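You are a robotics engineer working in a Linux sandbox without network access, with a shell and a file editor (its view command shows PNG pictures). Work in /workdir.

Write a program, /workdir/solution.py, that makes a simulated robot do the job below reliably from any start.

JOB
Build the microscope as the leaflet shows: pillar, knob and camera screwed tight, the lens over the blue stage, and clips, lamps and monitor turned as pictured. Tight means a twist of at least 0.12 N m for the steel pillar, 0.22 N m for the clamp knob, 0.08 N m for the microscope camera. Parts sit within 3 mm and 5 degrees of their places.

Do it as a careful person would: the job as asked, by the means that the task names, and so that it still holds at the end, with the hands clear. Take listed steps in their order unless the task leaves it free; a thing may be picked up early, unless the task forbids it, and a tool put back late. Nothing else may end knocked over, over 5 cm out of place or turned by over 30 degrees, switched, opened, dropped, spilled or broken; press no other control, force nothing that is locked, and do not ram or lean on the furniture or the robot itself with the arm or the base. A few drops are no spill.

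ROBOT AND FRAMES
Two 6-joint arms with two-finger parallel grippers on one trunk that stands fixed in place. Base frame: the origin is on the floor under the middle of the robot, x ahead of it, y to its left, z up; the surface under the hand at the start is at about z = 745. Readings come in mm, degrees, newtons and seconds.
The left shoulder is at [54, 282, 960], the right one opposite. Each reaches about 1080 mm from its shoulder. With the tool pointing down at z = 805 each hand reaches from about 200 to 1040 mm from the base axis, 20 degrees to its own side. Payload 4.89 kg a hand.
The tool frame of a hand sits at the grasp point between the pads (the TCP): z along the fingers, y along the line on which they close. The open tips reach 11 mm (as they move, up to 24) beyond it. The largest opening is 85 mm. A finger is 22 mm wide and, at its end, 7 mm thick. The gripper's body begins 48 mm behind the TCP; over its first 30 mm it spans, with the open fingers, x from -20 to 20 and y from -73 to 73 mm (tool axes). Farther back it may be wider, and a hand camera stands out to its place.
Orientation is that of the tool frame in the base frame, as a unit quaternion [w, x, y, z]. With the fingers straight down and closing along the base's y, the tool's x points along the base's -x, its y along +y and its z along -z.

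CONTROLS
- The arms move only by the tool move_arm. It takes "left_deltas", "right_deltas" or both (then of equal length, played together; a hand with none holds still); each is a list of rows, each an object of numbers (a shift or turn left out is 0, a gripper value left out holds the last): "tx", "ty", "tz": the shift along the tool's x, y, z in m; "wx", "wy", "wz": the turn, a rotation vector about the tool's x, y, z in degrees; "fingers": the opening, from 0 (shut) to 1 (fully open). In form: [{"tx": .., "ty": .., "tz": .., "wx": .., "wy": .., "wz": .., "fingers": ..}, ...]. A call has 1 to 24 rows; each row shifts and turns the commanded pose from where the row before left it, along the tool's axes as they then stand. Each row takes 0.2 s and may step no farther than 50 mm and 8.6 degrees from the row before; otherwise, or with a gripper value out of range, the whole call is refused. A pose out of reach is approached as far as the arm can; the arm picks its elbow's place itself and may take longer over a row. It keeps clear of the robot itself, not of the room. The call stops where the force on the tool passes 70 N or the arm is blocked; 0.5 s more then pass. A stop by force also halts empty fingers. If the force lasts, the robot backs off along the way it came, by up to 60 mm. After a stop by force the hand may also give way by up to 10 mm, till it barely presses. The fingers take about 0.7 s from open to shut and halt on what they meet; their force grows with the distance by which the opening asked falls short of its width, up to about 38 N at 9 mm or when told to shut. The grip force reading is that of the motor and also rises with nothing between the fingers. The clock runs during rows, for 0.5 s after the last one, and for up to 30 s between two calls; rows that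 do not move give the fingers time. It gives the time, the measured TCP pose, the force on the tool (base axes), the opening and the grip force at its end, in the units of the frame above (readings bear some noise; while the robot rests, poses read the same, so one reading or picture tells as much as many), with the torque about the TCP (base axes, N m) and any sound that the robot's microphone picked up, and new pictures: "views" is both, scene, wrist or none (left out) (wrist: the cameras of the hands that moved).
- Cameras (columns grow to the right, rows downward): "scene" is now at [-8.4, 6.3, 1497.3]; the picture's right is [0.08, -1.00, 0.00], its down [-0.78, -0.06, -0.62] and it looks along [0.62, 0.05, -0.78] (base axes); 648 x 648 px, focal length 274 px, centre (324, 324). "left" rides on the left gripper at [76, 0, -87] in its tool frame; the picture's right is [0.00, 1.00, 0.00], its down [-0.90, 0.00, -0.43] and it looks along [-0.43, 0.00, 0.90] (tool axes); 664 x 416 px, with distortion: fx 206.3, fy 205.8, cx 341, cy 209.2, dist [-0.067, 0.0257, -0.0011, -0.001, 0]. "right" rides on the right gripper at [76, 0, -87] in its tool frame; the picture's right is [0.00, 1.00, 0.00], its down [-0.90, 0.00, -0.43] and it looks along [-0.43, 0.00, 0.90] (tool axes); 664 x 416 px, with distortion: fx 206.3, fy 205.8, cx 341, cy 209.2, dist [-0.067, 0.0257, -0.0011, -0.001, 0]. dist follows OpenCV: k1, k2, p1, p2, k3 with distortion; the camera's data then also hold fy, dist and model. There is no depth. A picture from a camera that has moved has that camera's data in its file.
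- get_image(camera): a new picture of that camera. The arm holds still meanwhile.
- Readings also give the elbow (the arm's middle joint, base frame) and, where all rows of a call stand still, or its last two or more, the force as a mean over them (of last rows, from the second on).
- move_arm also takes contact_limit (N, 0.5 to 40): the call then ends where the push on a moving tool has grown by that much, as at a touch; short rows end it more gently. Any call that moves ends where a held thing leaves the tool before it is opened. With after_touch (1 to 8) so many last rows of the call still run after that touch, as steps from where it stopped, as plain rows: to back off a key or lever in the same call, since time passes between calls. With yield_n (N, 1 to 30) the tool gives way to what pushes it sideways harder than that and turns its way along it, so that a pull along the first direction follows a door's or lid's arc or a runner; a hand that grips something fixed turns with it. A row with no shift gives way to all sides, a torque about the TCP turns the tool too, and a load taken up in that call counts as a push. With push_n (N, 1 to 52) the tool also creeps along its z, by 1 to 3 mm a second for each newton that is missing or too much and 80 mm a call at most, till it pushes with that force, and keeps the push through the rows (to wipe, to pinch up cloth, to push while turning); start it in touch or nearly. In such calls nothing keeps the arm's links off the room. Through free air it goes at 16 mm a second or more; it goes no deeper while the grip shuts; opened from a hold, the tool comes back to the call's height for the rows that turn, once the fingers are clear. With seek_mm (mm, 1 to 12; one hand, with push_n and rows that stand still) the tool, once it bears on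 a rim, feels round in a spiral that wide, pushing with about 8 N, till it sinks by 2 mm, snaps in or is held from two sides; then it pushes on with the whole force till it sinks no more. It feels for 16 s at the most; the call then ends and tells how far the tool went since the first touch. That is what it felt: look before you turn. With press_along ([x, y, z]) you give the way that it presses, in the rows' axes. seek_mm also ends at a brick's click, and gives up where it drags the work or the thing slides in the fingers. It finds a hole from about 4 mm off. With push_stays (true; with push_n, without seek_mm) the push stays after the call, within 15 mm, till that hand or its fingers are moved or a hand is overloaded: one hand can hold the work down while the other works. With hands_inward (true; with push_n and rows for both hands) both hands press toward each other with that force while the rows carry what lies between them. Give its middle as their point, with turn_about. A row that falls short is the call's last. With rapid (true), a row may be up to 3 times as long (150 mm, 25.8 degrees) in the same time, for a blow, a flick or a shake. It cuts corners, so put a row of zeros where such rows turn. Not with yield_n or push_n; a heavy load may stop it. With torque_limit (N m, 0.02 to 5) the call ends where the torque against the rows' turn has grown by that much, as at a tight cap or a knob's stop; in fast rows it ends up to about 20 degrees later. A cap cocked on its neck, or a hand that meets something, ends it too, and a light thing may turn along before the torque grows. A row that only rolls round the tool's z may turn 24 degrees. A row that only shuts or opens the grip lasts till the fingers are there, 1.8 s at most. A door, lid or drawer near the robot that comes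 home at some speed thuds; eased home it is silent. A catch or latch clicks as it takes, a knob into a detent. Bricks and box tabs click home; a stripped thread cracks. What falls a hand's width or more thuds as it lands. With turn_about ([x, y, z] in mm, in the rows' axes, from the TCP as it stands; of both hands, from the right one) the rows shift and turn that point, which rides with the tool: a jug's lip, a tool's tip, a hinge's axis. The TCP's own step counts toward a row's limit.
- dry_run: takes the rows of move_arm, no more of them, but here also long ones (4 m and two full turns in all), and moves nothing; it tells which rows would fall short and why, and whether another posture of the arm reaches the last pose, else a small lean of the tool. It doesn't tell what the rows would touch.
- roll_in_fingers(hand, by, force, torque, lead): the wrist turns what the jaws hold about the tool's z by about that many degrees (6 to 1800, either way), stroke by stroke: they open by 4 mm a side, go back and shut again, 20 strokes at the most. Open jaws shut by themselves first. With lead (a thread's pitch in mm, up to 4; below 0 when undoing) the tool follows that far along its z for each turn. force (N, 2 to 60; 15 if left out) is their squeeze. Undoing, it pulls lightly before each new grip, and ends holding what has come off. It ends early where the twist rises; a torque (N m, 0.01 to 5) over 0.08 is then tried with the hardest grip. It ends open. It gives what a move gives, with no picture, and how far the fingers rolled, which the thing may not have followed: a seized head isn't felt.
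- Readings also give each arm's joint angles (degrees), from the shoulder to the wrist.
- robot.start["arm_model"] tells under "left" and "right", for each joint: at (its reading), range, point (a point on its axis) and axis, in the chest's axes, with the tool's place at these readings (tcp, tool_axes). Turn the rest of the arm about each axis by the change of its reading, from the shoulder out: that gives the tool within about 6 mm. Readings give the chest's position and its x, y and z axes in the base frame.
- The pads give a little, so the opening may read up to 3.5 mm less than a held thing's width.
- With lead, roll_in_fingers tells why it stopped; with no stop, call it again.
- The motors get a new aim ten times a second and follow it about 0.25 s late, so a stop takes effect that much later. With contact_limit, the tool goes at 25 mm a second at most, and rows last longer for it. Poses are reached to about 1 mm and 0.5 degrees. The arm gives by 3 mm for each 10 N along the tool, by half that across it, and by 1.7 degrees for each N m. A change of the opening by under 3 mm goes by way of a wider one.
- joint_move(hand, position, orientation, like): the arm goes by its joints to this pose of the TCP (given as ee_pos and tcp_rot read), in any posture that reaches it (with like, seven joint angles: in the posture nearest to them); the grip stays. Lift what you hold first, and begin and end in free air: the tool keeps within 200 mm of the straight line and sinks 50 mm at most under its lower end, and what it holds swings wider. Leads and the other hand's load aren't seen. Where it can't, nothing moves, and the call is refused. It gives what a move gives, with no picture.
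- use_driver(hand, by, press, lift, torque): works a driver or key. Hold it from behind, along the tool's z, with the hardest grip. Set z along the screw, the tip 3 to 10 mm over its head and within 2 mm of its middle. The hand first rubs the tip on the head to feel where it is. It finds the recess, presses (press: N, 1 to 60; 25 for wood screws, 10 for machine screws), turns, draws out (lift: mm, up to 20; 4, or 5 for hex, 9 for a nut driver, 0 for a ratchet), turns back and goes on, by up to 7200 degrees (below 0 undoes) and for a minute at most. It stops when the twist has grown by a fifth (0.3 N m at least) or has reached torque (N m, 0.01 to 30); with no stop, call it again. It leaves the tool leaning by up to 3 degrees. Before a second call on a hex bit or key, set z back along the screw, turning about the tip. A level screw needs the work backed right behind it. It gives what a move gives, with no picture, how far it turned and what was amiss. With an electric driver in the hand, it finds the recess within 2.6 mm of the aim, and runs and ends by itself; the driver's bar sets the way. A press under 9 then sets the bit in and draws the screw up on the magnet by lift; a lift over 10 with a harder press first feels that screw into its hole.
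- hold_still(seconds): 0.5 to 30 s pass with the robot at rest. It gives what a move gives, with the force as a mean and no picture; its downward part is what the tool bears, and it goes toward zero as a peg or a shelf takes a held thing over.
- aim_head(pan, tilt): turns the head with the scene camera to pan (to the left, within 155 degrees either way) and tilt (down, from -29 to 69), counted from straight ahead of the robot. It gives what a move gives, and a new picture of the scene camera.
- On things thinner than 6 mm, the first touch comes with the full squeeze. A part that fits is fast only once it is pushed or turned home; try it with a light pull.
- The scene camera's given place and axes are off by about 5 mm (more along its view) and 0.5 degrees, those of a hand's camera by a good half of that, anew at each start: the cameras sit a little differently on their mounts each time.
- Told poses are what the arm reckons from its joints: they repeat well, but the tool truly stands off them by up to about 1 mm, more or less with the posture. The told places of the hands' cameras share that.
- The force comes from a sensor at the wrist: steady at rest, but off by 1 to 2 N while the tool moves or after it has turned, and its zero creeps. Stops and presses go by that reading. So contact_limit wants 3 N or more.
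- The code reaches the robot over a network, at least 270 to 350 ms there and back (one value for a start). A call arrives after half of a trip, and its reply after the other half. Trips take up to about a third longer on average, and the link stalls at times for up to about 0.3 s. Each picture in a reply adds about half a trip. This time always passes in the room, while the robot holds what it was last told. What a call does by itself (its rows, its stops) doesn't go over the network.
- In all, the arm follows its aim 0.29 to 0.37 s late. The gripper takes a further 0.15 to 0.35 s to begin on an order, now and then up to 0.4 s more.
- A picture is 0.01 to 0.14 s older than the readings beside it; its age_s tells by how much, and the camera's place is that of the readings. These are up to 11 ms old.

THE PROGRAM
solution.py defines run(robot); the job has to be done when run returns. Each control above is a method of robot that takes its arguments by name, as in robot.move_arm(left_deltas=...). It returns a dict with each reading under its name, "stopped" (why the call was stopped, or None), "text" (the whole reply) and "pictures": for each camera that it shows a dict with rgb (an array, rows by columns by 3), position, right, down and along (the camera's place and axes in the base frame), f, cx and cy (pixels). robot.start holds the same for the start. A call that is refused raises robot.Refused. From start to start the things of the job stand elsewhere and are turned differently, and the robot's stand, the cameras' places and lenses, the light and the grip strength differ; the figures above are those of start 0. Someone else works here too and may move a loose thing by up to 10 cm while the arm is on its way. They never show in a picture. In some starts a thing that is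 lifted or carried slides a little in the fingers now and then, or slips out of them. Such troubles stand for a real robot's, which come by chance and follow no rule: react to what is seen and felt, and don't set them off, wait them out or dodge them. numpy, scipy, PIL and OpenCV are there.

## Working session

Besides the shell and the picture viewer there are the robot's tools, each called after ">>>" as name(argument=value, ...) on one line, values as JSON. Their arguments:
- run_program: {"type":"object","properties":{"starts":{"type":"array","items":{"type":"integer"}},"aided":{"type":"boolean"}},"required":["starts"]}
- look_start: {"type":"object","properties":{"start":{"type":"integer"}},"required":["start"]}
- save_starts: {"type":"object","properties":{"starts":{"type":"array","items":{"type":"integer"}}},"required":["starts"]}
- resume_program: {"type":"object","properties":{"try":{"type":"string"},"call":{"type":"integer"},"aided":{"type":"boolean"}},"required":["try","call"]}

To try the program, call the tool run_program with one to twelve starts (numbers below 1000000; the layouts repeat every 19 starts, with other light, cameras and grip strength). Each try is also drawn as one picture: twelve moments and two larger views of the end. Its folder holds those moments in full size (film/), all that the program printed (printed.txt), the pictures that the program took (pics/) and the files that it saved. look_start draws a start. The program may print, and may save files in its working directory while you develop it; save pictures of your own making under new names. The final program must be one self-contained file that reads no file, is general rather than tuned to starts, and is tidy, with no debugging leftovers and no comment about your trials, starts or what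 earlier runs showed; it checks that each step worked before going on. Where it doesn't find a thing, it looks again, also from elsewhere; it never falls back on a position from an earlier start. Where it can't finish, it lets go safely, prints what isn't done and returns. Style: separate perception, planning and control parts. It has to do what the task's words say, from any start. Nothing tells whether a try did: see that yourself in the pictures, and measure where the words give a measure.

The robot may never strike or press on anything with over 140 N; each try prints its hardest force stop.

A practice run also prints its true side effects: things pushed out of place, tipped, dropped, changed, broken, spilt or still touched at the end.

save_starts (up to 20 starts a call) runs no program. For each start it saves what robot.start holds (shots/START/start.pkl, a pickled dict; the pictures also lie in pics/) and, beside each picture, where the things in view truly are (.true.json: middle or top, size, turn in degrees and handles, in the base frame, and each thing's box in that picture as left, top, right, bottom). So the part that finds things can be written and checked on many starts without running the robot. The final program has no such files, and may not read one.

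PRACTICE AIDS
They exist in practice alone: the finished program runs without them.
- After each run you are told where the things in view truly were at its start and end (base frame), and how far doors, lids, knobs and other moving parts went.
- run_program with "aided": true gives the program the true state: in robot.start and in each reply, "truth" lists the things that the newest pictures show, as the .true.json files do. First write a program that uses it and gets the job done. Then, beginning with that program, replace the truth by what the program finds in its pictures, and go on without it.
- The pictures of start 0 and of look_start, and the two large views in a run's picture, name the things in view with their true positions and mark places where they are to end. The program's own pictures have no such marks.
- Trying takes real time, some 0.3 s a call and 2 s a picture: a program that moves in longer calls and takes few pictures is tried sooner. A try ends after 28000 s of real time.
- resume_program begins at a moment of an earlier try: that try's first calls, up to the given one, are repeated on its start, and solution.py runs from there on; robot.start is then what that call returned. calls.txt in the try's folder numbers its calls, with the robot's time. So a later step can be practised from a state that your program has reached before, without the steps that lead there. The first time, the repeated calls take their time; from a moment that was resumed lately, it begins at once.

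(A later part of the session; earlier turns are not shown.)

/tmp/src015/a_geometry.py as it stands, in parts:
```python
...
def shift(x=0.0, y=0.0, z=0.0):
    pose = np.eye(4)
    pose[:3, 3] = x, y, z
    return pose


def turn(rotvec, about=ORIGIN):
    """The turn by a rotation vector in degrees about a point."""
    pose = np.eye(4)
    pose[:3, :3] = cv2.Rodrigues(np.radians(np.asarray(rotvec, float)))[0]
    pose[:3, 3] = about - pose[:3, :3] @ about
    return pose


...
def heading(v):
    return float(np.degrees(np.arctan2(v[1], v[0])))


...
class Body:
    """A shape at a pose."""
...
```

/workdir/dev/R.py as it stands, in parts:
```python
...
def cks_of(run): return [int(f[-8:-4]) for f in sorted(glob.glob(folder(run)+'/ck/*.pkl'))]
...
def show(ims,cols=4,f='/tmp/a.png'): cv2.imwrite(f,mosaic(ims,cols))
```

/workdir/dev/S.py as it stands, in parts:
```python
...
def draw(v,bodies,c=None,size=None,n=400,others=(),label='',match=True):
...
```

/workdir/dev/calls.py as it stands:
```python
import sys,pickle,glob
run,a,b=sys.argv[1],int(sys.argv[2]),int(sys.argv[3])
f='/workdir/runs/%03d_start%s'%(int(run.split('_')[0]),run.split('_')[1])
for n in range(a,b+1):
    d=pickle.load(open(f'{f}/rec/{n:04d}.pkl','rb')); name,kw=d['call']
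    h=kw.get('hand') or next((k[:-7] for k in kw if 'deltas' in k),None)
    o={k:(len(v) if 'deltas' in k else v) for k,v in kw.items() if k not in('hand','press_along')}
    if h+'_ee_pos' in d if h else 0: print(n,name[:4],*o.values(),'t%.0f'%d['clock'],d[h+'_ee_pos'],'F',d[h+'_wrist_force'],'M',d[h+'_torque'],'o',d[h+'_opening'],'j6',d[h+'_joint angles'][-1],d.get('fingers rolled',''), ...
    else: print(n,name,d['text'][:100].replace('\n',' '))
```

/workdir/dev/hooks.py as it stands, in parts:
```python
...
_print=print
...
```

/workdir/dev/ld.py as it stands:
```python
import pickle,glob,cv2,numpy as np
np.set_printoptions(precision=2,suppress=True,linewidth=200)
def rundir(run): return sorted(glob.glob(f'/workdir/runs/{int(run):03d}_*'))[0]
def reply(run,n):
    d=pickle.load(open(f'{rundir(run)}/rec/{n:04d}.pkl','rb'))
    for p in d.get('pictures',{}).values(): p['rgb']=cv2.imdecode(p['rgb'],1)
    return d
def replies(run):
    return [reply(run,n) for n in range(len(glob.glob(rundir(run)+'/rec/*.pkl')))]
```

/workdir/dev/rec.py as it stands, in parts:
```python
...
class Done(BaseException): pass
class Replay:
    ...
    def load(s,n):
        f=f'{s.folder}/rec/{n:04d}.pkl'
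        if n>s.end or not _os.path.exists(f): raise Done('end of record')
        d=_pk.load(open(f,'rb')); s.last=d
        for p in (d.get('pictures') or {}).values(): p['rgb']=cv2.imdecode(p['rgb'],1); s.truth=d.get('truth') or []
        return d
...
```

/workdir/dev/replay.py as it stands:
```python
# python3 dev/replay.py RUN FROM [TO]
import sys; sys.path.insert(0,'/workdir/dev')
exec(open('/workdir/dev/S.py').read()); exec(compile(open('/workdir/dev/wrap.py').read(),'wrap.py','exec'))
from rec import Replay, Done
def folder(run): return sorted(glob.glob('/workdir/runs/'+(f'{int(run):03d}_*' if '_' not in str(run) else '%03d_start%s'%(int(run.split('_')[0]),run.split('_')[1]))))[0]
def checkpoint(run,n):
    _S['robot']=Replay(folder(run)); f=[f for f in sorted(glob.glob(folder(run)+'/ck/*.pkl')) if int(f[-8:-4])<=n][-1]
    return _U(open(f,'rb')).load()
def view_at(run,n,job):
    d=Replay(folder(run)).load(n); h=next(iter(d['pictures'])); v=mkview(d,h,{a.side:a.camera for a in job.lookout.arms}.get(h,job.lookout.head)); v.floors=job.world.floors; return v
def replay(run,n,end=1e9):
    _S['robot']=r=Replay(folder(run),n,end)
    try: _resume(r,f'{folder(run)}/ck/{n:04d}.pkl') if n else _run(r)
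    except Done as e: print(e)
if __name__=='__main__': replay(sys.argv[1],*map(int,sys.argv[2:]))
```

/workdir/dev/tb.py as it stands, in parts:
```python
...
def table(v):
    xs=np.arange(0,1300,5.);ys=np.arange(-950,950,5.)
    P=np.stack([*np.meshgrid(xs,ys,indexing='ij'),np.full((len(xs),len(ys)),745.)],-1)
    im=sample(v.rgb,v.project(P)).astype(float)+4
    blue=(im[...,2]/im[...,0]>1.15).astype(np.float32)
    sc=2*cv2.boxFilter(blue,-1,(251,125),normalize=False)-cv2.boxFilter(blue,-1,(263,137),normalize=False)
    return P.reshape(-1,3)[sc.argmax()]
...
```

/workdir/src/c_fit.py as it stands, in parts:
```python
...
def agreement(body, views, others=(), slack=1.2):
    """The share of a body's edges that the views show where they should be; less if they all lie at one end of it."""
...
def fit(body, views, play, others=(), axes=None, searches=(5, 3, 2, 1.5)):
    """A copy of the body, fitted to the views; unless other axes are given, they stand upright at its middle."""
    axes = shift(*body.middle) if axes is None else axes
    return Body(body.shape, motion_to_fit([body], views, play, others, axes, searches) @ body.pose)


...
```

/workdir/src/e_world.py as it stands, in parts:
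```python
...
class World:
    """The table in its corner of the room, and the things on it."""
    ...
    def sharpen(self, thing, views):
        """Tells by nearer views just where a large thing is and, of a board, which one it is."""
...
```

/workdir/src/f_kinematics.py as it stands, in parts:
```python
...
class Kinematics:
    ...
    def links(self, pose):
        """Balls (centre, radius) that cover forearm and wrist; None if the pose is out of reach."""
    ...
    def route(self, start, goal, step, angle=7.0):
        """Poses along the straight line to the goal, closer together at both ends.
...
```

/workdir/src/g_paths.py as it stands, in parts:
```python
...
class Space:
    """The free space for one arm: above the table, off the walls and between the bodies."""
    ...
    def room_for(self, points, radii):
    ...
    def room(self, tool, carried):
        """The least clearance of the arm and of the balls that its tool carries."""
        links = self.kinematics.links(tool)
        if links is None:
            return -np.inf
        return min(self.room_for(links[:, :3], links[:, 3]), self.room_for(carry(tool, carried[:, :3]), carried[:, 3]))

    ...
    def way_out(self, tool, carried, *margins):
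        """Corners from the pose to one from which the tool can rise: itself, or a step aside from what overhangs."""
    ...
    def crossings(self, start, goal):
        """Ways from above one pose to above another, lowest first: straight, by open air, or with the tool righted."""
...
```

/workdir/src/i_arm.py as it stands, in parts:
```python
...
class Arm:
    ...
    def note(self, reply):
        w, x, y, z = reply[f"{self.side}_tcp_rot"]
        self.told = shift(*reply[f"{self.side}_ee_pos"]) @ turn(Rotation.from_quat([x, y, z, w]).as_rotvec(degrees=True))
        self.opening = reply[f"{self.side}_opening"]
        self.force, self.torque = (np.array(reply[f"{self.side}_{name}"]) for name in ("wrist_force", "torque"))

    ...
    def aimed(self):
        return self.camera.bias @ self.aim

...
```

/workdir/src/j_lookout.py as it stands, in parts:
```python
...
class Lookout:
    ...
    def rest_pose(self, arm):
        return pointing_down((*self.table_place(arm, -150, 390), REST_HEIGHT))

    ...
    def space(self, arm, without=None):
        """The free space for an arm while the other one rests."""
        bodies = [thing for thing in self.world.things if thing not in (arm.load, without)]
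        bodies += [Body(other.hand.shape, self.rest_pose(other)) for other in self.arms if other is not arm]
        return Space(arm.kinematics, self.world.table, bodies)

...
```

```bash
cd /workdir && cat dev/R.py; cat src/f_*.py; python3 dev/calls.py 16_56 56 64
```

```text
# usage: exec(open('/workdir/dev/R.py').read())
import sys,os,time
ARGS=sys.argv[1:]; sys.argv=['x']
exec(open('/workdir/dev/replay.py').read().split("if __name__")[0]); exec(open('/workdir/dev/why.py').read())
cv2.setNumThreads(1)
def pics_of(run,a=0,b=1e9): return [n for f in sorted(glob.glob(folder(run)+'/rec/*.pkl')) for n in [int(f[-8:-4])] if a<=n<=b and os.path.getsize(f)>6e4]
def cks_of(run): return [int(f[-8:-4]) for f in sorted(glob.glob(folder(run)+'/ck/*.pkl'))]
def truth_of(run,N):
    T=[]
    for n in N:
        for t in pickle.load(open(f'{folder(run)}/rec/{n:04d}.pkl','rb')).get('truth') or []:
            if not any(u['name']==t['name'] and norm(np.subtract(u['centre'],t['centre']))<5 for u in T): T.append(t)
    return T
def survey_of(run):
    n=cks_of(run)[0]; job=checkpoint(run,n); N=pics_of(run,1,n)[1:15]
    return job,[view_at(run,k,job) for k in N],truth_of(run,N)
def show(ims,cols=4,f='/tmp/a.png'): cv2.imwrite(f,mosaic(ims,cols))


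# ======================================================================================
# Planning: the arm's kinematics
# ======================================================================================

class Kinematics:
    """Closed-form postures of a six-joint arm with an offset wrist, elbow up.

    The last joint is counted as a roll: anticlockwise as seen from behind the tool.
    """

    def __init__(self, model, chest):
        points = np.array(model["point"])[[0, 1, 3, 4, 5, 6]] + chest
        axes = np.array(model["axis"])[[0, 1, 3, 4, 5, 6]]
        tcp, side = np.array(model["tcp"]) + chest, axes[1]
        self.limits = np.array(model["range"])[[0, 1, 3, 4, 5, 6]] + np.outer([3, 3, 3, 3, 3, -2], [1, -1])
        self.limits[1, 0], self.limits[2, 1] = -56, 154     # folded further, the arm meets the trunk or itself
        self.foot = points[0]
        self.upper = norm(np.cross(points[2] - points[1], side))
        self.fore = norm(np.cross(points[3] - points[2], side))
        self.aside = (points[4] - self.foot) @ side
        self.wrist = abs((tcp - points[3]) @ axes[4])
        self.hand = abs((tcp - points[4]) @ axes[5])

    def wrist_axes(self, position, z):
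        """The wrist's centre, the forward and sideways axes of the arm's plane, and the fifth joint's axis."""
        centre = position - self.hand * z
        out = centre - self.foot
        bearing = np.arctan2(out[1], out[0]) - np.arcsin(np.clip(self.aside / norm(out[:2]), -1, 1))
        forward = np.array([np.cos(bearing), np.sin(bearing), 0])
        side = np.array([-forward[1], forward[0], 0])
        return centre, forward, side, unit(np.cross(z, side))

    def rolled(self, position, z, roll):
        return frame(-self.wrist_axes(position, z)[3], z, position) @ turn(-roll * Z)

    def roll_of(self, pose):
        return heading(-self.wrist_axes(pose[:3, 3], pose[:3, 2])[3] @ pose[:3, :2])

    def links(self, pose):
        """Balls (centre, radius) that cover forearm and wrist; None if the pose is out of reach."""
        z = pose[:3, 2]
        centre, forward, side, fifth = self.wrist_axes(pose[:3, 3], z)
        knuckle = centre - self.wrist * fifth
        ahead, above = (knuckle - self.foot) @ forward, knuckle[2] - self.foot[2]
        cosine = (ahead ** 2 + above ** 2 - self.upper ** 2 - self.fore ** 2) / (2 * self.upper * self.fore)
        if not abs(cosine) < 0.97 or abs(z @ side) > 0.93:
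            return None
        bend = np.arccos(cosine)
        lean = np.arctan2(ahead, above) - np.arctan2(self.fore * np.sin(bend), self.upper + self.fore * cosine)
        pitch = lean + bend + np.arctan2(fifth[2], fifth @ forward)
        joints = np.r_[heading(forward), np.degrees([lean, bend, pitch, np.arccos(z @ side)]), self.roll_of(pose)]
        if (joints < self.limits[:, 0]).any() or (joints > self.limits[:, 1]).any():
            return None
        elbow = self.foot + self.upper * (np.sin(lean) * forward + np.cos(lean) * Z)
        heel = knuckle - self.aside * side
        links = [(elbow, heel, 48, 10), (heel - 15 * side * np.sign(self.aside), knuckle, 50, 5),
                 (knuckle - 25 * fifth, centre, 48, 5), (centre - 20 * z, centre + 75 * z, 44, 4)]
        return np.vstack([np.linspace([*a, radius], [*b, radius], count) for a, b, radius, count in links])

    def route(self, start, goal, step, angle=7.0):
        """Poses along the straight line to the goal, closer together at both ends.

        The tool turns the way that keeps the last joint in range.
        """
        first, last = self.roll_of(start), self.roll_of(goal)
        tilt = rotvec_of(swing(start[:3, 2], goal[:3, 2]))
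        pan = angle_between(*(self.wrist_axes(pose[:3, 3], pose[:3, 2])[3] for pose in (start, goal)))
        count = int(max(gap(start, goal)[0] / step, (abs(last - first) + norm(tilt) + pan) / angle)) + 1
        shares = np.r_[0.15, 0.45, np.arange(1, count), count - 0.45, count - 0.15, count] / count
        return [self.rolled(start[:3, 3] + t * (goal[:3, 3] - start[:3, 3]), turn(t * tilt)[:3, :3] @ start[:3, 2],
                            first + t * (last - first)) for t in shares]
56 move 6 t182 [594.4, -57.7, 833.2] F [0.9, -1.3, -1.0] M [0.15, 0.15, -0.01] o 58.0 j6 8.6  
57 move 24 t189 [569.4, -289.9, 888.5] F [4.1, -4.8, -2.5] M [0.54, 0.64, 0.01] o 58.0 j6 -60.1  
58 move 7 t191 [569.5, -290.0, 792.0] F [4.3, -4.3, -2.2] M [0.46, 0.67, 0.02] o 58.0 j6 -60.0  
59 move 1 wrist t192 [569.5, -290.0, 792.0] F [4.4, -4.6, -2.3] M [0.5, 0.68, 0.02] o 58.0 j6 -60.0  
60 move 7 t195 [569.5, -290.1, 783.4] F [4.2, -4.7, -2.4] M [0.53, 0.66, 0.01] o 58.0 j6 -60.0  
61 move 14 3.5 t198 [569.5, -290.4, 777.2] F [0.4, 0.1, 1.0] M [0.01, 0.06, -0.01] o 58.0 j6 -60.4  stopped in row 12 (left hand): the force on the tool changed by as muc
62 move 4 t201 [569.5, -290.4, 777.2] F [0.2, 0.1, 0.0] M [-0.02, 0.02, 0.0] o 69.2 j6 -60.4  
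63 move 10 t204 [568.8, -289.4, 817.0] F [0.3, 0.1, -0.6] M [-0.02, 0.04, -0.01] o 69.2 j6 -60.4  
64 move 9 t207 [568.9, -290.4, 791.6] F [0.0, 0.0, -0.1] M [-0.01, 0.01, 0.01] o 69.2 j6 -60.0  
```

```bash
cd /workdir && export OMP_NUM_THREADS=1 && cat > /tmp/t.py <<'E'
exec(open('/workdir/dev/R.py').read())
for run,n in (('16_56',63),('16_56',64),('16_47',63)):
    n=max(c for c in cks_of(run) if c<=n)
    job=checkpoint(run,n); l=job.lookout; arm=l.arms[0]; sp=l.space(arm); goal=l.rest_pose(arm)
    back=sp.way_out(goal,arm.carried,10,3,.5); out=sp.way_out(arm.aimed,arm.carried,10,3,0,-4)
    _print(run,n,arm.aimed[:3,3],back and len(back),out and [p[:3,3] for p in out], l.rest_pose(l.arms[1])[:3,3])
    for h in range(0,400,40):
        p=shift(z=h)@arm.aimed; _print(h,round(sp.room(p,arm.carried),1),end='; ')
    _print()
    for c in list(sp.crossings(out[-1],back[-1]))[:6]:
        _print([round(sp.room(p,arm.carried)) if np.isfinite(sp.room(p,arm.carried)) else 'X' for a,b in zip(c,c[1:]) for p in arm.kinematics.route(a,b,60,30)])
E
python3 /tmp/t.py
```

```text
16_56 63 [ 568.8 -289.4  817.6] 1 [array([ 568.8, -289.4,  817.6])] [ 511.5 -445.  1045. ]
0 12.0; 40 12.0; 80 12.0; 120 12.0; 160 12.0; 200 -inf; 240 -inf; 280 -inf; 320 -inf; 360 -inf; 
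['X', 12, 12, 12, 12, 12, 12, 12, 12, 12, 12, 12, 12, 12, 12]
['X', 12, 12, 12, 12, 12, 12, 12, 12, 12, 12, 12, 12, 12, 12, 12, 12, 12, 12, 12]
[12, 12, 'X', 'X', 'X', 'X', 'X', 12, 12, 12, 12, 12, 12, 12, 12, 12, 12, 12, 12, 12, 12, 12, 12, 12, 12, 12]
['X', 'X', 12, 12, 12, 12, 12, 12, 12, 12, 12, 12, 12, 12, 12]
['X', 'X', 12, 12, 12, 12, 12, 12, 12, 12, 12, 12, 12, 12, 12, 12, 12, 12, 12, 12]
[12, 12, 'X', 'X', 'X', 'X', 'X', 'X', 12, 12, 12, 12, 12, 12, 12, 12, 12, 12, 12, 12, 12, 12, 12, 12, 12, 12]
16_56 64 [ 569.2 -290.   792.2] 1 [array([ 569.2, -290. ,  792.2])] [ 511.5 -445.  1045. ]
0 12.0; 40 12.0; 80 12.0; 120 12.0; 160 12.0; 200 12.0; 240 -inf; 280 -inf; 320 -inf; 360 -inf; 
['X', 12, 12, 12, 12, 12, 12, 12, 12, 12, 12, 12, 12, 12, 12]
['X', 12, 12, 12, 12, 12, 12, 12, 12, 12, 12, 12, 12, 12, 12, 12, 12, 12, 12, 12]
[12, 12, 12, 'X', 'X', 'X', 'X', 12, 12, 12, 12, 12, 12, 12, 12, 12, 12, 12, 12, 12, 12, 12, 12, 12, 12, 12]
['X', 'X', 12, 12, 12, 12, 12, 12, 12, 12, 12, 12, 12, 12, 12]
['X', 'X', 12, 12, 12, 12, 12, 12, 12, 12, 12, 12, 12, 12, 12, 12, 12, 12, 12, 12]
[12, 12, 12, 'X', 'X', 'X', 'X', 'X', 'X', 12, 12, 12, 12, 12, 12, 12, 12, 12, 12, 12, 12, 12, 12, 12, 12, 12, 12]
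16_47 63 [ 609.7 -300.2  817.4] 1 [array([ 609.7, -300.2,  817.4]), array([ 609.7, -300.2,  839.4]), array([ 609.7, -265.2,  839.4])] [ 511.9 -395.4 1045. ]
0 6.2; 40 9.5; 80 -inf; 120 -inf; 160 -inf; 200 -inf; 240 -inf; 280 -inf; 320 -inf; 360 -inf; 
['X', 'X', 12, 12, 12, 12, 12, 12, 12, 12, 12, 12, 12, 12, 12]
['X', 'X', 12, 12, 12, 12, 12, 12, 12, 12, 12, 12, 12, 12, 12, 12, 12, 12, 12, 12]
['X', 'X', 'X', 'X', 'X', 'X', 'X', 'X', 12, 12, 12, 12, 12, 12, 12, 12, 12, 12, 12, 12, 12, 12, 12, 12, 12, 12]
['X', 'X', 12, 12, 12, 12, 12, 12, 12, 12, 12, 12, 12, 12, 12]
['X', 'X', 12, 12, 12, 12, 12, 12, 12, 12, 12, 12, 12, 12, 12, 12, 12, 12, 12, 12]
['X', 'X', 'X', 'X', 'X', 'X', 'X', 'X', 12, 12, 12, 12, 12, 12, 12, 12, 12, 12, 12, 12, 12, 12, 12, 12, 12, 12]
```

```bash
cd /workdir && cat dev/replay.py dev/why.py | head -90; cat src/c_*.py
```

```text
# python3 dev/replay.py RUN FROM [TO]
import sys; sys.path.insert(0,'/workdir/dev')
exec(open('/workdir/dev/S.py').read()); exec(compile(open('/workdir/dev/wrap.py').read(),'wrap.py','exec'))
from rec import Replay, Done
def folder(run): return sorted(glob.glob('/workdir/runs/'+(f'{int(run):03d}_*' if '_' not in str(run) else '%03d_start%s'%(int(run.split('_')[0]),run.split('_')[1]))))[0]
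def checkpoint(run,n):
    _S['robot']=Replay(folder(run)); f=[f for f in sorted(glob.glob(folder(run)+'/ck/*.pkl')) if int(f[-8:-4])<=n][-1]
    return _U(open(f,'rb')).load()
def view_at(run,n,job):
    d=Replay(folder(run)).load(n); h=next(iter(d['pictures'])); v=mkview(d,h,{a.side:a.camera for a in job.lookout.arms}.get(h,job.lookout.head)); v.floors=job.world.floors; return v
def replay(run,n,end=1e9):
    _S['robot']=r=Replay(folder(run),n,end)
    try: _resume(r,f'{folder(run)}/ck/{n:04d}.pkl') if n else _run(r)
    except Done as e: print(e)
if __name__=='__main__': replay(sys.argv[1],*map(int,sys.argv[2:]))
from collections import Counter
def why(space,part,hold):
    tool, shut = part.pose @ hold.tool, hand_balls(hold.width)
    if not np.isfinite(tilt_cost(tool)): return 'tilt'
    if part.distance(carry(tool, shut[:, :3])).min() < -1.2: return 'self'
    L=space.kinematics.links(tool)
    if abs(space.kinematics.roll_of(tool)) > 160: return 'roll'
    if L is None: return 'ik'
    for nm,(P,R) in dict(links=(L[:,:3],L[:,3]),hand=(carry(tool,shut[:,:3]),shut[:,3])).items():
        if space.room_for(P,R)<GRAZING:
            if Space(space.kinematics,space.table,[]).room_for(P,R)<GRAZING: return nm+(' table' if (P[:,2]-R).min()<746 else ' wall')
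            return nm+' '+min(((b.distance(P)-R).min(),getattr(getattr(b,'kind',None),'name','hand')) for b,_,_ in space.boxes)[1]
    return 'ok' if station(space,part,hold) else 'open'
def explain(job,thing,slot=None,every=False):
    W=job.world; k=thing.kind
    holds=holds_of(thing,k.grips,W) if every else fitting_holds(thing,W); sp=job.fitter.spaces(thing)
    print(k.name,thing.middle,'z',thing.pose[:3,2],'x',thing.pose[:3,0],len(holds),'holds; base',W.base.pose[:3,3],round(heading(W.base.pose[:3,0])),'table',W.table.pose[:3,3])
    for arm in sp:
        R=[why(sp[arm][0],thing,h) for h in holds]
        print(' ',arm.side,dict(Counter(R)))
        good=[h for h,r in zip(holds,R) if r=='ok']
        print('   good',[(round(h.lean),h.width,round(h.cost,1)) for h in sorted(good,key=lambda h:h.cost)][:8])
        if slot:
            g=seat_goals(W,thing,slot); print('   seat',dict(Counter(why(sp[arm][0],thing.at(p),h) for h in good for c,p in g(arm,h))))
    if slot:
        for i,p in zip(range(4),transfers(thing,holds,sp,g)): print('   ',_plan(p),round(heading((inverse(W.seat(slot))@p.leave.pose)[:3,0])))


# ======================================================================================
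# Perception: pictures and fitting shapes to their edges
# ======================================================================================

def told_pose(picture):
    return frame(picture["right"], picture["along"], picture["position"])


class Camera:
    """What is learnt about a camera."""

    def __init__(self):
        self.offset = np.eye(4)     # how it sits on its mount
        self.bias = np.eye(4)       # the shift that brings its arm's readings into the frame common to both arms
        self.table_colour = None


class View:
    """One picture with its camera's place, and the hand and the floors that are known to show in it."""

    def __init__(self, picture, camera, hand=None, floors=()):
        self.camera, self.told_hand, self.floors = camera, hand, floors
        self.load = None
        self.rgb = picture["rgb"]
        self.told = told_pose(picture)
        self.focal = np.array([picture["f"], picture.get("fy", picture["f"])])
        self.centre = np.array([picture["cx"], picture["cy"]]) - 0.5
        self.distortion = np.array(picture.get("dist", np.zeros(5)), float)

    @property
    def pose(self):
        return self.camera.bias @ self.told @ self.camera.offset

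    @property
    def hand(self):
        return self.told_hand and Body(self.told_hand.shape, self.camera.bias @ self.told_hand.pose)

    @property
    def foreground(self):
        return [body for body in (self.hand, self.load) if body]

    @property
    def eye(self):
        return self.pose[:3, 3]

    def project(self, points):
        local = carry(inverse(self.pose), points)
        depth = np.maximum(local[..., 2], 1e-3)
        x, y = np.clip(local[..., 0] / depth, -3, 3), np.clip(local[..., 1] / depth, -3, 3)
        k1, k2, p1, p2, k3 = self.distortion
        r2 = x * x + y * y
        radial = 1 + r2 * (k1 + r2 * (k2 + r2 * k3))
        bent = np.stack([x * radial + 2 * p1 * x * y + p2 * (r2 + 2 * x * x),
                         y * radial + p1 * (r2 + 2 * y * y) + 2 * p2 * x * y], -1)
        return bent * self.focal + self.centre

    def frames(self, pixels, border=4):
        return ((pixels > border) & (pixels < np.array(self.rgb.shape[1::-1]) - 1 - border)).all(-1)

    def sees(self, points, others=()):
        """Whether the points are in the picture with neither the hand nor another body before them."""
        seen = self.frames(self.project(points))
        for other, margin in [(body, 1.2) for body in self.foreground] + [(body, -0.3) for body in others]:
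            seen[seen] = ~other.hides(points[seen], self.eye, margin)
        return seen


def sample(image, pixels, mode=cv2.INTER_LINEAR):
    return cv2.remap(image, pixels.astype(np.float32), None, mode, borderMode=cv2.BORDER_REPLICATE)


@lru_cache(maxsize=16)
def slopes_of(view):
    """The picture's gradients to the right and downward, in 64ths of a grey level per pixel."""
    smooth = cv2.GaussianBlur((view.rgb.astype(np.float32) / 255) ** 0.8, (0, 0), 0.6)
    return [cv2.Scharr(smooth, -1, dx, 1 - dx, scale=255 * 2).astype(np.int16) for dx in (1, 0)]


class Outline:
    """The edges of a body that a view should show, and where it shows them."""

    def __init__(self, body, view, others=(), masked=True):
        self.body, self.view = body, view
        eye = carry(inverse(body.pose), view.eye)
        points, tangents = body.shape.outline(eye)
        shown = ~body.shape.hides(points, eye)
        self.whole = int(shown.sum())
        if masked:
            shown[shown] = view.sees(carry(body.pose, points[shown]), others)
        self.local, self.tangents = points[shown], tangents[shown]
        self.count = len(self.local)
        if self.count:
            self.place()
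            self.trust = self.clearness()

    def place(self):
        self.points = carry(self.body.pose, self.local)
        nudged = self.view.project(self.points + np.vstack([ORIGIN, 0.05 * np.eye(3)])[:, None])
        self.pixels = nudged[0]
        per_mm = (nudged[1:] - self.pixels) / 0.05
        along = np.einsum("ink,ni->nk", per_mm, self.tangents @ self.body.pose[:3, :3].T)
        self.along = unit(along)
        self.across = self.along[:, ::-1] * [1, -1]
        self.pull = np.einsum("ink,nk->ni", per_mm, self.across)
        self.stretch = np.minimum(np.linalg.norm(along, axis=1) / (np.linalg.norm(self.pull, axis=1) + 1e-9), 1)

    def clearness(self):
        """Lower for an edge that runs so near beside another one that the two blur together."""
        first, second = cKDTree(self.pixels).query_pairs(4.0, output_type="ndarray").T
        apart = np.abs(((self.pixels[second] - self.pixels[first]) * self.across[first]).sum(1))
        beside = (np.abs((self.across[first] * self.across[second]).sum(1)) > 0.94) & (apart > 0.7) & (apart < 3.2)
        trust = np.ones(self.count)
        trust[first[beside]] = trust[second[beside]] = 0.2
        return trust

    def match(self, search):
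        """Finds for each sample the likeliest edge within so many pixels across it."""
        self.place()
        steps = np.arange(-np.ceil(search) - 0.5, np.ceil(search) + 0.6, 0.5)
        grid = self.pixels[:, None] + steps[:, None] * self.across[:, None]
        gx, gy = (sample(slope, grid, cv2.INTER_CUBIC) / np.float32(64) for slope in slopes_of(self.view))
        nx, ny = self.across.T.astype(np.float32)[:, :, None, None]
        strength = np.sqrt(((gx * nx + gy * ny) ** 2).sum(2))
        askew = ((gx * ny - gy * nx) ** 2).sum(2)
        quality = (strength ** 2 / (strength ** 2 + 4 * askew + 9))[:, 1:-1]
        before, here, after = strength[:, :-2], strength[:, 1:-1], strength[:, 2:]
        quality = quality * ((here >= before) & (here > after))
        best = (quality * here ** 0.3 * np.exp(-(steps[1:-1] / search) ** 2)).argmax(1)
        pick = np.arange(self.count), best
        bend = np.minimum(before[pick] - 2 * here[pick] + after[pick], -1e-6)
        self.miss = steps[best + 1] + 0.25 * np.clip((before[pick] - after[pick]) / bend, -1, 1)
        self.quality = quality[pick]
        self.weight = self.quality * self.trust * self.stretch / (1 + (self.miss / (0.3 * search)) ** 2)

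    def rows(self, axes):
        """Pixels that each sample moves across its edge per mm and degree of the body's motion in these axes."""
        spin = np.radians(np.cross(self.points - axes[:3, 3], self.pull))
        return np.hstack([self.pull @ axes[:3, :3], spin @ axes[:3, :3]])


def outlines_of(body, views, others=()):
    return [outline for outline in (Outline(body, view, others) for view in views) if outline.count > 5]


def agreement(body, views, others=(), slack=1.2):
    """The share of a body's edges that the views show where they should be; less if they all lie at one end of it."""
    outlines = outlines_of(body, views, others)
    doubt = 0.04 * max((outline.whole for outline in outlines), default=1)
    found, total = np.zeros(2), np.zeros(2)
    for outline in outlines:
        outline.match(2.0)
        counts, halves = outline.stretch * np.sqrt(outline.trust), body.shape.half_of(outline.local)
        found += np.bincount(halves, counts * outline.quality * np.exp(-(outline.miss / slack) ** 2), 2)
        total += np.bincount(halves, counts, 2)
    share = found.sum() / (total.sum() + 2 * doubt)
    return min(share, 1.5 * ((found + 3 * doubt * share) / (total + 3 * doubt)).min())


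def twist(step):
    return shift(*step[:3]) @ turn(step[3:])


def motion_to_fit(bodies, views, play, others, axes, searches):
    """The motion that lays the edges of the bodies, moved as one, on those of the views.

    `play` is how far they may plausibly shift along and turn about each axis, or else rows of such motions.
    """
    play = np.diag(play) if np.ndim(play) == 1 else play
    stiffness = np.linalg.inv(play.T @ play + 1e-6 * np.eye(6))
    moved, total = [Body(body.shape, body.pose) for body in bodies], np.zeros(6)
    for count, search in enumerate(np.repeat(searches, 2)):
        if count % 4 == 0:
            outlines = [outline for body in moved
                        for outline in outlines_of(body, views, [*others, *(b for b in moved if b is not body)])]
        left, right = stiffness.copy(), -stiffness @ total
        for outline in outlines:
            outline.match(search)
            rows = outline.rows(axes)
            weighted = rows.T * outline.weight / (0.5 * search) ** 2
            left += weighted @ rows
            right += weighted @ outline.miss
        total += np.linalg.solve(left, right)
        motion = axes @ twist(total) @ inverse(axes)
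        for body, start in zip(moved, bodies):
            body.pose = motion @ start.pose
    return motion


def fit(body, views, play, others=(), axes=None, searches=(5, 3, 2, 1.5)):
    """A copy of the body, fitted to the views; unless other axes are given, they stand upright at its middle."""
    axes = shift(*body.middle) if axes is None else axes
    return Body(body.shape, motion_to_fit([body], views, play, others, axes, searches) @ body.pose)


def calibrate(views, base):
    """Finds how a hand's camera sits from views of the base and of the open pads; gives the base's pose."""
    camera, base = views[0].camera, Body(base.shape, base.pose)
    first, axes = base.pose, shift(*base.middle)
    total = np.r_[np.zeros(6), camera.offset[:3, 3], rotvec_of(camera.offset)]
    for search in (10, 8, 6, 5, 4, 3, 3, 2, 2, 1.5, 1.5):
        fine = search <= 3
        stiffness = np.diag(1 / np.array([20, 20, 1 if fine else 0.05, 0.02, 0.02, 10, 4, 4, 6, 0.2, 0.2, 0.2]) ** 2)
        left, right = stiffness.copy(), -stiffness @ total
        pads = [Outline(Body(OPEN_PADS, view.hand.pose), view, masked=False) for view in views if fine]
        for outline in outlines_of(base, views) + pads:
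            outline.match(search)
            rows = np.hstack([outline.rows(axes) * (outline.body is base), -outline.rows(outline.view.pose)])
            weighted = rows.T * outline.weight / (0.5 * search) ** 2 * (1 if outline.body is base else 0.2)
            left += weighted @ rows
            right += weighted @ outline.miss
        total += np.linalg.solve(left, right)
        base.pose, camera.offset = axes @ twist(total[:6]) @ inverse(axes) @ first, twist(total[6:])
    return base.pose
```

```bash
cd /workdir && export OMP_NUM_THREADS=1 && cat > /tmp/t.py <<'E'
exec(open('/workdir/dev/R.py').read())
def ob(self,views):
    base, play = self.base, np.array([3, 3, 2, 0.01, 0.01, 1])
    self.sharpen(base, views); ims=[]
    for pose in (base.pose, turn(180 * Z, base.middle) @ base.pose):
        f=fit(Body(base.shape.fittings, pose), views, play)
        _print(round(heading(pose[:3,0])),agreement(f,views),(f.pose-pose)[:3,3], base.middle)
        ims+=[draw(v,[f]) for v in views]
    show(ims,3); raise Done('x')
World.orient_base=ob
replay('16_54',0)
E
grep -n "def draw" -A14 dev/S.py | head -40; python3 /tmp/t.py
```

```text
18:def draw(v,bodies,c=None,size=None,n=400,others=(),label='',match=True):
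19-    c=bodies[0].middle if c is None else np.array(c,float); size=size or bodies[0].shape.reach*2.4
20-    a=unit(c-v.eye); d=norm(c-v.eye); r=np.cross(a,Z)
21-    if norm(r)<0.3: r=-v.pose[:3,0]-a*(-v.pose[:3,0]@a)
22-    r=unit(r); dn=np.cross(a,r); u=(np.arange(n)-(n-1)/2)*size/n
23-    im=gam(sample(v.rgb,v.project(c+u[None,:,None]*r+u[:,None,None]*dn),cv2.INTER_CUBIC)[:,:,::-1]).copy()
24-    for b in bodies:
25-        o=Outline(b,v,[x for x in others if x is not b])
26-        if not o.count: continue
27-        o.match(2); q=o.points-v.eye; z=q@a
28-        for x,y,m,ql in zip(q@r/z*d*n/size+(n-1)/2,q@dn/z*d*n/size+(n-1)/2,o.miss,o.quality):
29-            if abs(x)<5000 and abs(y)<5000: cv2.circle(im,(int(x*16),int(y*16)),14,(0,255,0) if (abs(m)<0.7 and ql>0.3) or not match else (0,0,255),-1,cv2.LINE_AA,4)
30-    cv2.putText(im,label,(3,13),0,0.45,(0,255,255),1)
31-    return im
   2 ==  stage plate cpu1
   2 SURVEY
90 0.09171583745002268 [-0.1  0.3  1.9] [654.2   1.  763. ]
-90 0.11954382939039732 [ 1.4  0.6 -0.6] [654.2   1.  763. ]
x
```

View /tmp/a.png

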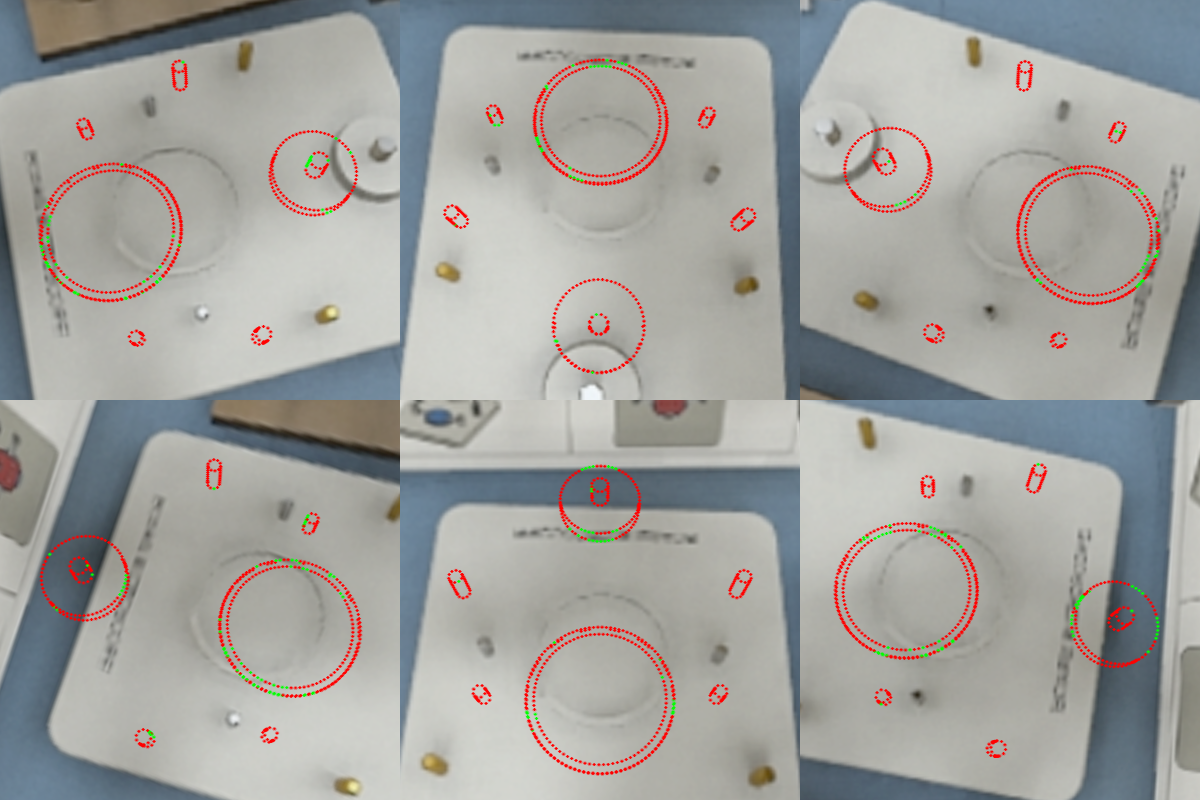

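```bash
cd /workdir && awk '$1>283' runs/016_start54/trace.txt | grep -v '^ *File\|~~\|^    [a-z]' | cut -c1-130 | head -14; echo --- 51;  awk '$1>495 && $1<545' runs/016_start51/trace.txt | cut -c1-150; python3 dev/calls.py 16_51 516 521
```

```text
 286   in hand 0.65 [ 0.4 0.1 0. -0. 0.2 0.5]
 286   track base 0.29 [ 0.2 -0. 0.5 0. 0. -0.2]
 286 SURVEY
 304   track base 0.30 [ 0.6 -0.1 1.3 -0. -0. -0.1]
 321   track base 0.34 [-1.2 0. 1.2 -0. 0. -0. ]
 321 stock missing []
 321 !! Mishap: the base was not where it had been seen.
 322 ==  stage plate cpu266
 328 examine  stage plate sc0.03 tilt0 err[  -3.9   -2.5 -384.1] truetilt1
 334 stock missing ['stage plate']
 342 stock missing ['stage plate']
 351 stock missing ['stage plate']
 359 stock missing ['stage plate']
 369 stock missing ['stage plate']
--- 51
 498 lowered -0.7 force [ 0.8 -0.4  2. ]
 505 seated  zoom lens sc0.40 tilt0 err[ 1.  -0.6  0.7] truetilt0 off seat [ -0.4 -0.5 0.4 0. -0. -75.5]
 505 ==  microscope camera cpu99
 511 examine  microscope camera sc0.55 tilt90 err[ 0.2 -0.5  0.1] truetilt90
 511 plan none 0.0s
 515 plan right lean60 w44 costs 0.8 0.4 0.0 open 56 56 0.6s
 519 !! Mishap: stopped in row 6 (right hand): the arm was blocked (hand on something outside); the commanded pose is now the measured one.
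 520 ==  microscope camera cpu101
 526 examine  microscope camera sc0.52 tilt90 err[ 0.3 -0.5  0.4] truetilt90
 526 plan none 0.0s
 530 plan right lean60 w44 costs 0.8 0.4 0.0 open 56 56 0.8s
 535 confirm  microscope camera sc0.47 tilt90 err[ 0.1 -0.4  0.5] truetilt90 [-0.1 0.1 0.1 -0. 0. 0.2]
 540 pinch 44 44.0 [0.3 0.  0.1]
 541 set down
 544   in hand 0.78 [ 1.1 -0. 1.2 -0.3 2.5 -0.2]
516 move 2 t1822 [789.9, -380.0, 861.8] F [-0.1, 0.4, -0.1] M [-0.06, -0.01, 0.0] o 55.6 j6 -37.4  
517 move 24 t1828 [795.9, -380.4, 841.1] F [0.3, -3.2, 1.4] M [0.35, -0.06, -0.23] o 55.6 j6 -4.3  
518 move 11 t1831 [813.5, -380.3, 841.3] F [0.6, -2.9, 1.5] M [0.31, -0.02, -0.22] o 55.6 j6 -4.2  stopped in row 6 (right hand): the arm was blocked (hand on something 
519 move 4 t1832 [813.5, -380.3, 841.1] F [0.7, -3.2, 1.0] M [0.37, 0.02, -0.23] o 55.6 j6 -4.2  
520 move 9 t1835 [813.9, -380.5, 871.1] F [0.6, -3.4, 0.9] M [0.35, 0.02, -0.26] o 55.6 j6 -4.2  
521 move 24 t1841 [789.7, -379.6, 893.3] F [-0.4, -0.9, 0.2] M [0.12, -0.05, -0.02] o 55.6 j6 -7.5  
```

```bash
cd /workdir && export OMP_NUM_THREADS=1 && cat > /tmp/t.py <<'E'
exec(open('/workdir/dev/R.py').read())
job=checkpoint('16_51',520); l=job.lookout; arm=l.arms[1]; sp=l.space(arm)
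for n in (516,517,518,519,532,533,534):
    d=Replay(folder('16_51')).load(n); arm.note(d)
    L=arm.kinematics.links(arm.pose)
    _print(n,d['right_joint angles'],d['right_elbow'],arm.pose[:3,3],(arm.pose[:3,2]*10).round(1),'links',L is not None and sp.room_for(L[:,:3],L[:,3]),'all',sp.room(arm.pose,arm.carried))
    if n in(517,518): _print(d['text'][:420].replace('\n',' | '))
_print(job.world.table.pose[:3,3])
E
python3 /tmp/t.py; grep -n '^51[789]' runs/016_start51/calls.txt | cut -c1-600
```

```text
516 [-7.4, 39.7, 0.0, 78.3, 118.2, 90.2, -37.4] [330.1, -447.8, 1286.9] [ 789.9 -380.   864.5] [  0.  -0. -10.] links 12.0 all 12.0
517 [-6.5, 61.5, 0.0, 37.5, 69.1, 92.7, -4.3] [432.1, -455.0, 1162.2] [ 795.9 -380.4  843.8] [-5.   0.1 -8.6] links 12.0 all 12.0
clock: 1827.6 | left_ee_pos: [511.4, 396.3, 1045.3] | left_tcp_rot: [0.001, 0.0, 1.0, 0.0] | left_wrist_force: [0.4, -0.8, -1.3] | left_torque: [0.08, 0.12, 0.01] | left_opening: 46.4 | left_grasp_force: 0.1 | left_joint angles: [-14.3, -6.6, 0.0, 110.6, 104.1, 89.9, -14.3] | left_elbow: [14.0, 401.0, 1381.9] | right_ee_pos: [795.9, -380.4, 841.1] | right_tcp_rot: [-0.26, 0.012, 0.966, 0.002] | right_wrist_force: [0.3, -3.2, 1.4] | right_to
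518 [-6.4, 65.9, 0.0, 28.8, 64.7, 92.6, -4.2] [446.9, -455.8, 1133.1] [ 813.5 -380.3  844. ] [-5.   0.1 -8.6] links 12.0 all 12.0
clock: 1830.6 | left_ee_pos: [511.4, 396.3, 1045.3] | left_tcp_rot: [0.001, 0.0, 1.0, -0.001] | left_wrist_force: [1.3, -0.9, -1.0] | left_torque: [0.08, 0.24, 0.01] | left_opening: 46.4 | left_grasp_force: 0.0 | left_joint angles: [-14.3, -6.6, 0.0, 110.6, 104.1, 89.9, -14.3] | left_elbow: [14.0, 401.0, 1381.9] | right_ee_pos: [813.5, -380.3, 841.3] | right_tcp_rot: [-0.26, 0.012, 0.966, 0.002] | right_wrist_force: [0.6, -2.9, 1.5] | right
519 [-6.4, 65.9, 0.0, 28.8, 64.8, 92.6, -4.2] [446.1, -455.9, 1133.0] [ 813.5 -380.3  843.8] [-5.   0.1 -8.6] links 12.0 all 12.0
532 [-6.7, 52.3, 0.0, 52.1, 83.4, 92.1, -48.9] [395.0, -451.9, 1220.0] [ 792.3 -380.4  863.5] [-3.6  0.1 -9.3] links 12.0 all 12.0
533 [-6.3, 70.3, 0.0, 20.6, 61.7, 92.5, -4.7] [459.1, -457.0, 1103.0] [ 828.8 -380.9  841.5] [-4.9  0.1 -8.7] links 4.501945048175571 all 4.501945048175571
534 [-6.4, 66.6, 0.0, 30.0, 67.3, 92.5, -4.7] [448.0, -456.9, 1129.1] [ 817.6 -380.9  826.8] [-4.9  0.1 -8.7] links 12.0 all 12.0
[662.8   5.  745. ]
517:517 1827.6 s move_arm
518:518 1830.6 s move_arm
519:519 1832.4 s move_arm
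```

```bash
cd /workdir && export OMP_NUM_THREADS=1 && cat dev/rec.py | head -50; cat > /tmp/t.py <<'E'
exec(open('/workdir/dev/R.py').read())
_p=Space.path
def path(s,a,b,c):
    r=_p(s,a,b,c); _print('PATH',[(p[:3,3],round(s.room(p,c),1)) for p in r or []]); return r
Space.path=path
replay('16_51',505,519)
E
python3 /tmp/t.py | tail -4 | cut -c1-600
```

```text
import pickle as _pk, os as _os, cv2
class Recorder:
    """dev only: saves every reply"""
    def __init__(s,robot):
        s._r=robot; s.start=robot.start; s.Refused=robot.Refused; s.n=0; s.pics=0; s.truth=[]
        _os.makedirs('rec',exist_ok=True); s._log=open('replies.txt','w'); s._save('start',{},robot.start)
    def _save(s,name,kw,r):
        d=dict(r); d['call']=(name,kw); s.last=r
        if d.get('pictures'):
            s.pics+=1; s.truth=r.get('truth') or []
            for c,p in d['pictures'].items(): p['tag']=s.n
            d['pictures']={c:dict(p,rgb=cv2.imencode('.png',p['rgb'])[1]) for c,p in d['pictures'].items()}
        _pk.dump(d,open(f'rec/{s.n:04d}.pkl','wb'))
        k={a:(b if not a.endswith('deltas') else f'{len(b)} rows') for a,b in kw.items()}
        s._log.write(f'#### {s.n} {name} {k}\n{r.get("text")}\n'); s._log.flush()
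        s.n+=1
    def __getattr__(s,name):
        f=getattr(s._r,name)
        def g(**kw):
            try: r=f(**kw)
            except s.Refused as e:
                s._save(name,kw,dict(text='REFUSED '+str(e),refused=str(e))); raise
            s._save(name,kw,r); return r
        return g
class Done(BaseException): pass
class Replay:
    class Refused(Exception): pass
    def __init__(s,folder,n=0,end=1e9):
        s.folder=folder; s.truth=[]; s.end=end; s.start=s.load(0); s.n=n+1; s.pics=0
    def load(s,n):
        f=f'{s.folder}/rec/{n:04d}.pkl'
        if n>s.end or not _os.path.exists(f): raise Done('end of record')
        d=_pk.load(open(f,'rb')); s.last=d
        for p in (d.get('pictures') or {}).values(): p['rgb']=cv2.imdecode(p['rgb'],1); s.truth=d.get('truth') or []
        return d
    def __getattr__(s,name):
        def g(**kw):
            d=s.load(s.n); s.n+=1
            if d['call'][0]!=name or set(d['call'][1])!=set(kw): raise Done(f'diverged at {s.n-1}')
            return d
        return g
 515 plan right lean60 w44 costs 0.8 0.4 0.0 open 56 56 0.7s
PATH [(array([ 790. , -379.9,  864.2]), 12.0), (array([ 793.9, -380.4,  864.2]), 12.0), (array([ 793.9, -380.4,  844. ]), 12.0), (array([ 828.9, -380.4,  844. ]), np.float64(1.1)), (array([ 828.9, -380.4,  822. ]), np.float64(1.1))]
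Mishap: stopped in row 6 (right hand): the arm was blocked (hand on something outside); the commanded pose is now the measured one.
end of record
```

```bash
cd /workdir && awk '$1>470' runs/016_start55/trace.txt | grep -E 'seated  (focus|stage|spot)|!!|MOVED|swivel|plan' | cut -c1-140 | tail -32; echo; awk '$1>780' runs/016_start49/trace.txt | cut -c1-140;  python3 dev/calls.py 16_49 803 817
```

```text
 705 plan none 1.4s
 705 !! Mishap: there is no way to turn the focus arm.
 711 seated  focus arm sc0.45 tilt0 err[-0.1 -0.7  0.3] truetilt0 dyaw0.9 off seat [-0.4 0.9 -0. 0. -0. -1.9]
 711 swivel 1.9
 711 plan none 1.1s
 711 !! Mishap: there is no way to turn the focus arm.
 717 seated  focus arm sc0.45 tilt0 err[-0.2 -0.6  0.2] truetilt0 dyaw0.9 off seat [-0.4 1. -0.1 0. -0. -1.8]
 717 swivel 1.8
 717 plan none 1.3s
 717 !! Mishap: there is no way to turn the focus arm.
 723 seated  focus arm sc0.46 tilt0 err[-0.2 -0.5  0.2] truetilt0 dyaw0.9 off seat [-0.5 1. -0.1 0. -0. -1.9]
 723 swivel 1.9
 723 plan none 1.2s
 723 !! Mishap: there is no way to turn the focus arm.
 729 seated  focus arm sc0.46 tilt0 err[-0.2 -0.5  0.3] truetilt0 dyaw0.9 off seat [-0.5 1. -0.1 0. -0. -1.8]
 729 swivel 1.8
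 729 plan none 1.0s
 729 !! Mishap: there is no way to turn the focus arm.
 735 seated  focus arm sc0.45 tilt0 err[-0.1 -0.7  0.3] truetilt0 dyaw0.9 off seat [-0.6 1. -0.2 0. -0. -1.8]
 735 swivel 1.8
 735 plan none 1.0s
 735 !! Mishap: there is no way to turn the focus arm.
 741 seated  focus arm sc0.45 tilt0 err[-0.1 -0.7  0.3] truetilt0 dyaw0.9 off seat [-0.6 1. -0.2 0. -0. -1.8]
 741 swivel 1.8
 741 plan none 1.0s
 741 !! Mishap: there is no way to turn the focus arm.
 747 seated  focus arm sc0.44 tilt0 err[-0.  -0.7  0.2] truetilt0 dyaw1.0 off seat [-0.7 1. -0.4 0. -0. -1.8]
 747 swivel 1.8
 747 plan none 1.0s
 747 !! Mishap: there is no way to turn the focus arm.
 749 !! Not done: the focus arm is not turned as pictured.
 749 !! END calls 750 pictures 174 real 1502 cpu 163 mem 296

 785 seated  stage clip sc0.39 tilt0 err[ 0.3 -0.5 -0.7] truetilt0 dyaw0.6 off seat [ 0.1 -0.3 -1.4 0.3 0.1 -0.9]
 790 seated  stage clip sc0.31 tilt0 err[ 0.4  0.  -0.4] truetilt0 dyaw1.0 off seat [ 0.4 0.1 -1.2 0. 0.4 0.6]
 796 seated  spot lamp sc0.49 tilt2 err[ 0.4  0.5 -0.7] truetilt3 dyaw0.3 off seat [ 0.7 0.3 -0.9 1.1 -1.7 0.7]
 802 seated  spot lamp sc0.58 tilt3 err[ 0.3 -0.2 -1.8] truetilt3 dyaw0.7 off seat [-0. -0.3 -1.6 -2.8 -1.7 -4.2]
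 802 swivel 4.2
 804 plan right lean30 w16 costs 0.6 0.0 0.0 open 28 28 0.4s
 808   track spot lamp 0.58 [-0.1 0.1 0.6 0.2 0.3 0.6]
 813 pinch 16 16.3 [-0.1  0.3 -0.1]
 819   MOVED spot lamp [-1. -1.  0.] yaw 3.0 tilt 3 3
 819   MOVED zoom lens [-1. -3.  0.] yaw 2.0 tilt 0 0
 822 seated  spot lamp sc0.61 tilt3 err[ 0.6  0.2 -1.8] truetilt3 dyaw0.1 off seat [-0.1 -0.2 -1.8 -2.8 -1.6 0. ]
 824 !! Not done: the focus arm is not turned as pictured.
 824 !! END calls 825 pictures 181 real 1727 cpu 146 mem 295
803 dry_run every row is in reach
804 dry_run every row is in reach
805 move 2 t2892 [544.2, -81.5, 1002.7] F [1.2, -0.4, -0.6] M [-0.01, 0.19, 0.02] o 28.5 j6 -98.1  
806 move 24 t2898 [516.4, -124.8, 989.4] F [-0.5, 1.2, -0.1] M [-0.1, -0.07, -0.1] o 28.5 j6 -34.6  
807 move 8 t2900 [516.1, -125.0, 854.8] F [0.1, 1.0, -0.3] M [-0.07, 0.0, -0.05] o 28.5 j6 -34.7  
808 move 1 wrist t2902 [516.1, -125.0, 854.8] F [0.0, 1.1, -0.5] M [-0.08, -0.03, -0.07] o 28.5 j6 -34.7  
809 move 6 t2905 [518.9, -123.1, 850.1] F [0.1, 1.2, -0.4] M [-0.08, -0.01, -0.06] o 28.5 j6 -35.1  
810 move 18 5.0 t2909 [536.7, -105.4, 804.5] F [0.0, 0.4, -0.3] M [-0.03, -0.02, -0.01] o 28.5 j6 -33.4  
811 move 8 4 t2912 [541.0, -101.7, 793.8] F [-0.1, -0.2, 0.4] M [-0.01, 0.01, -0.02] o 28.5 j6 -33.1  
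812 move 5 t2914 [540.8, -101.5, 793.9] F [0.0, 0.4, 0.2] M [-0.06, 0.05, -0.02] o 16.3 j6 -33.1  
813 move 1 t2915 [540.8, -101.5, 793.9] F [-0.2, 0.1, 0.3] M [-0.05, 0.03, -0.01] o 16.3 j6 -33.1  
814 move 3 t2917 [541.4, -102.0, 794.0] F [0.2, -0.6, 0.3] M [-0.09, 0.06, -0.02] o 16.3 j6 -37.5  
815 move 4 t2919 [541.4, -102.0, 794.0] F [0.6, 0.3, 0.1] M [-0.07, 0.09, -0.01] o 27.5 j6 -37.5  
816 move 14 t2923 [519.5, -127.7, 856.2] F [0.0, 0.3, 0.1] M [-0.04, 0.01, -0.03] o 27.5 j6 -40.1  
817 move 24 t2929 [539.5, -86.0, 952.8] F [-2.4, -0.1, 0.3] M [0.03, -0.38, -0.07] o 27.5 j6 14.7  
```

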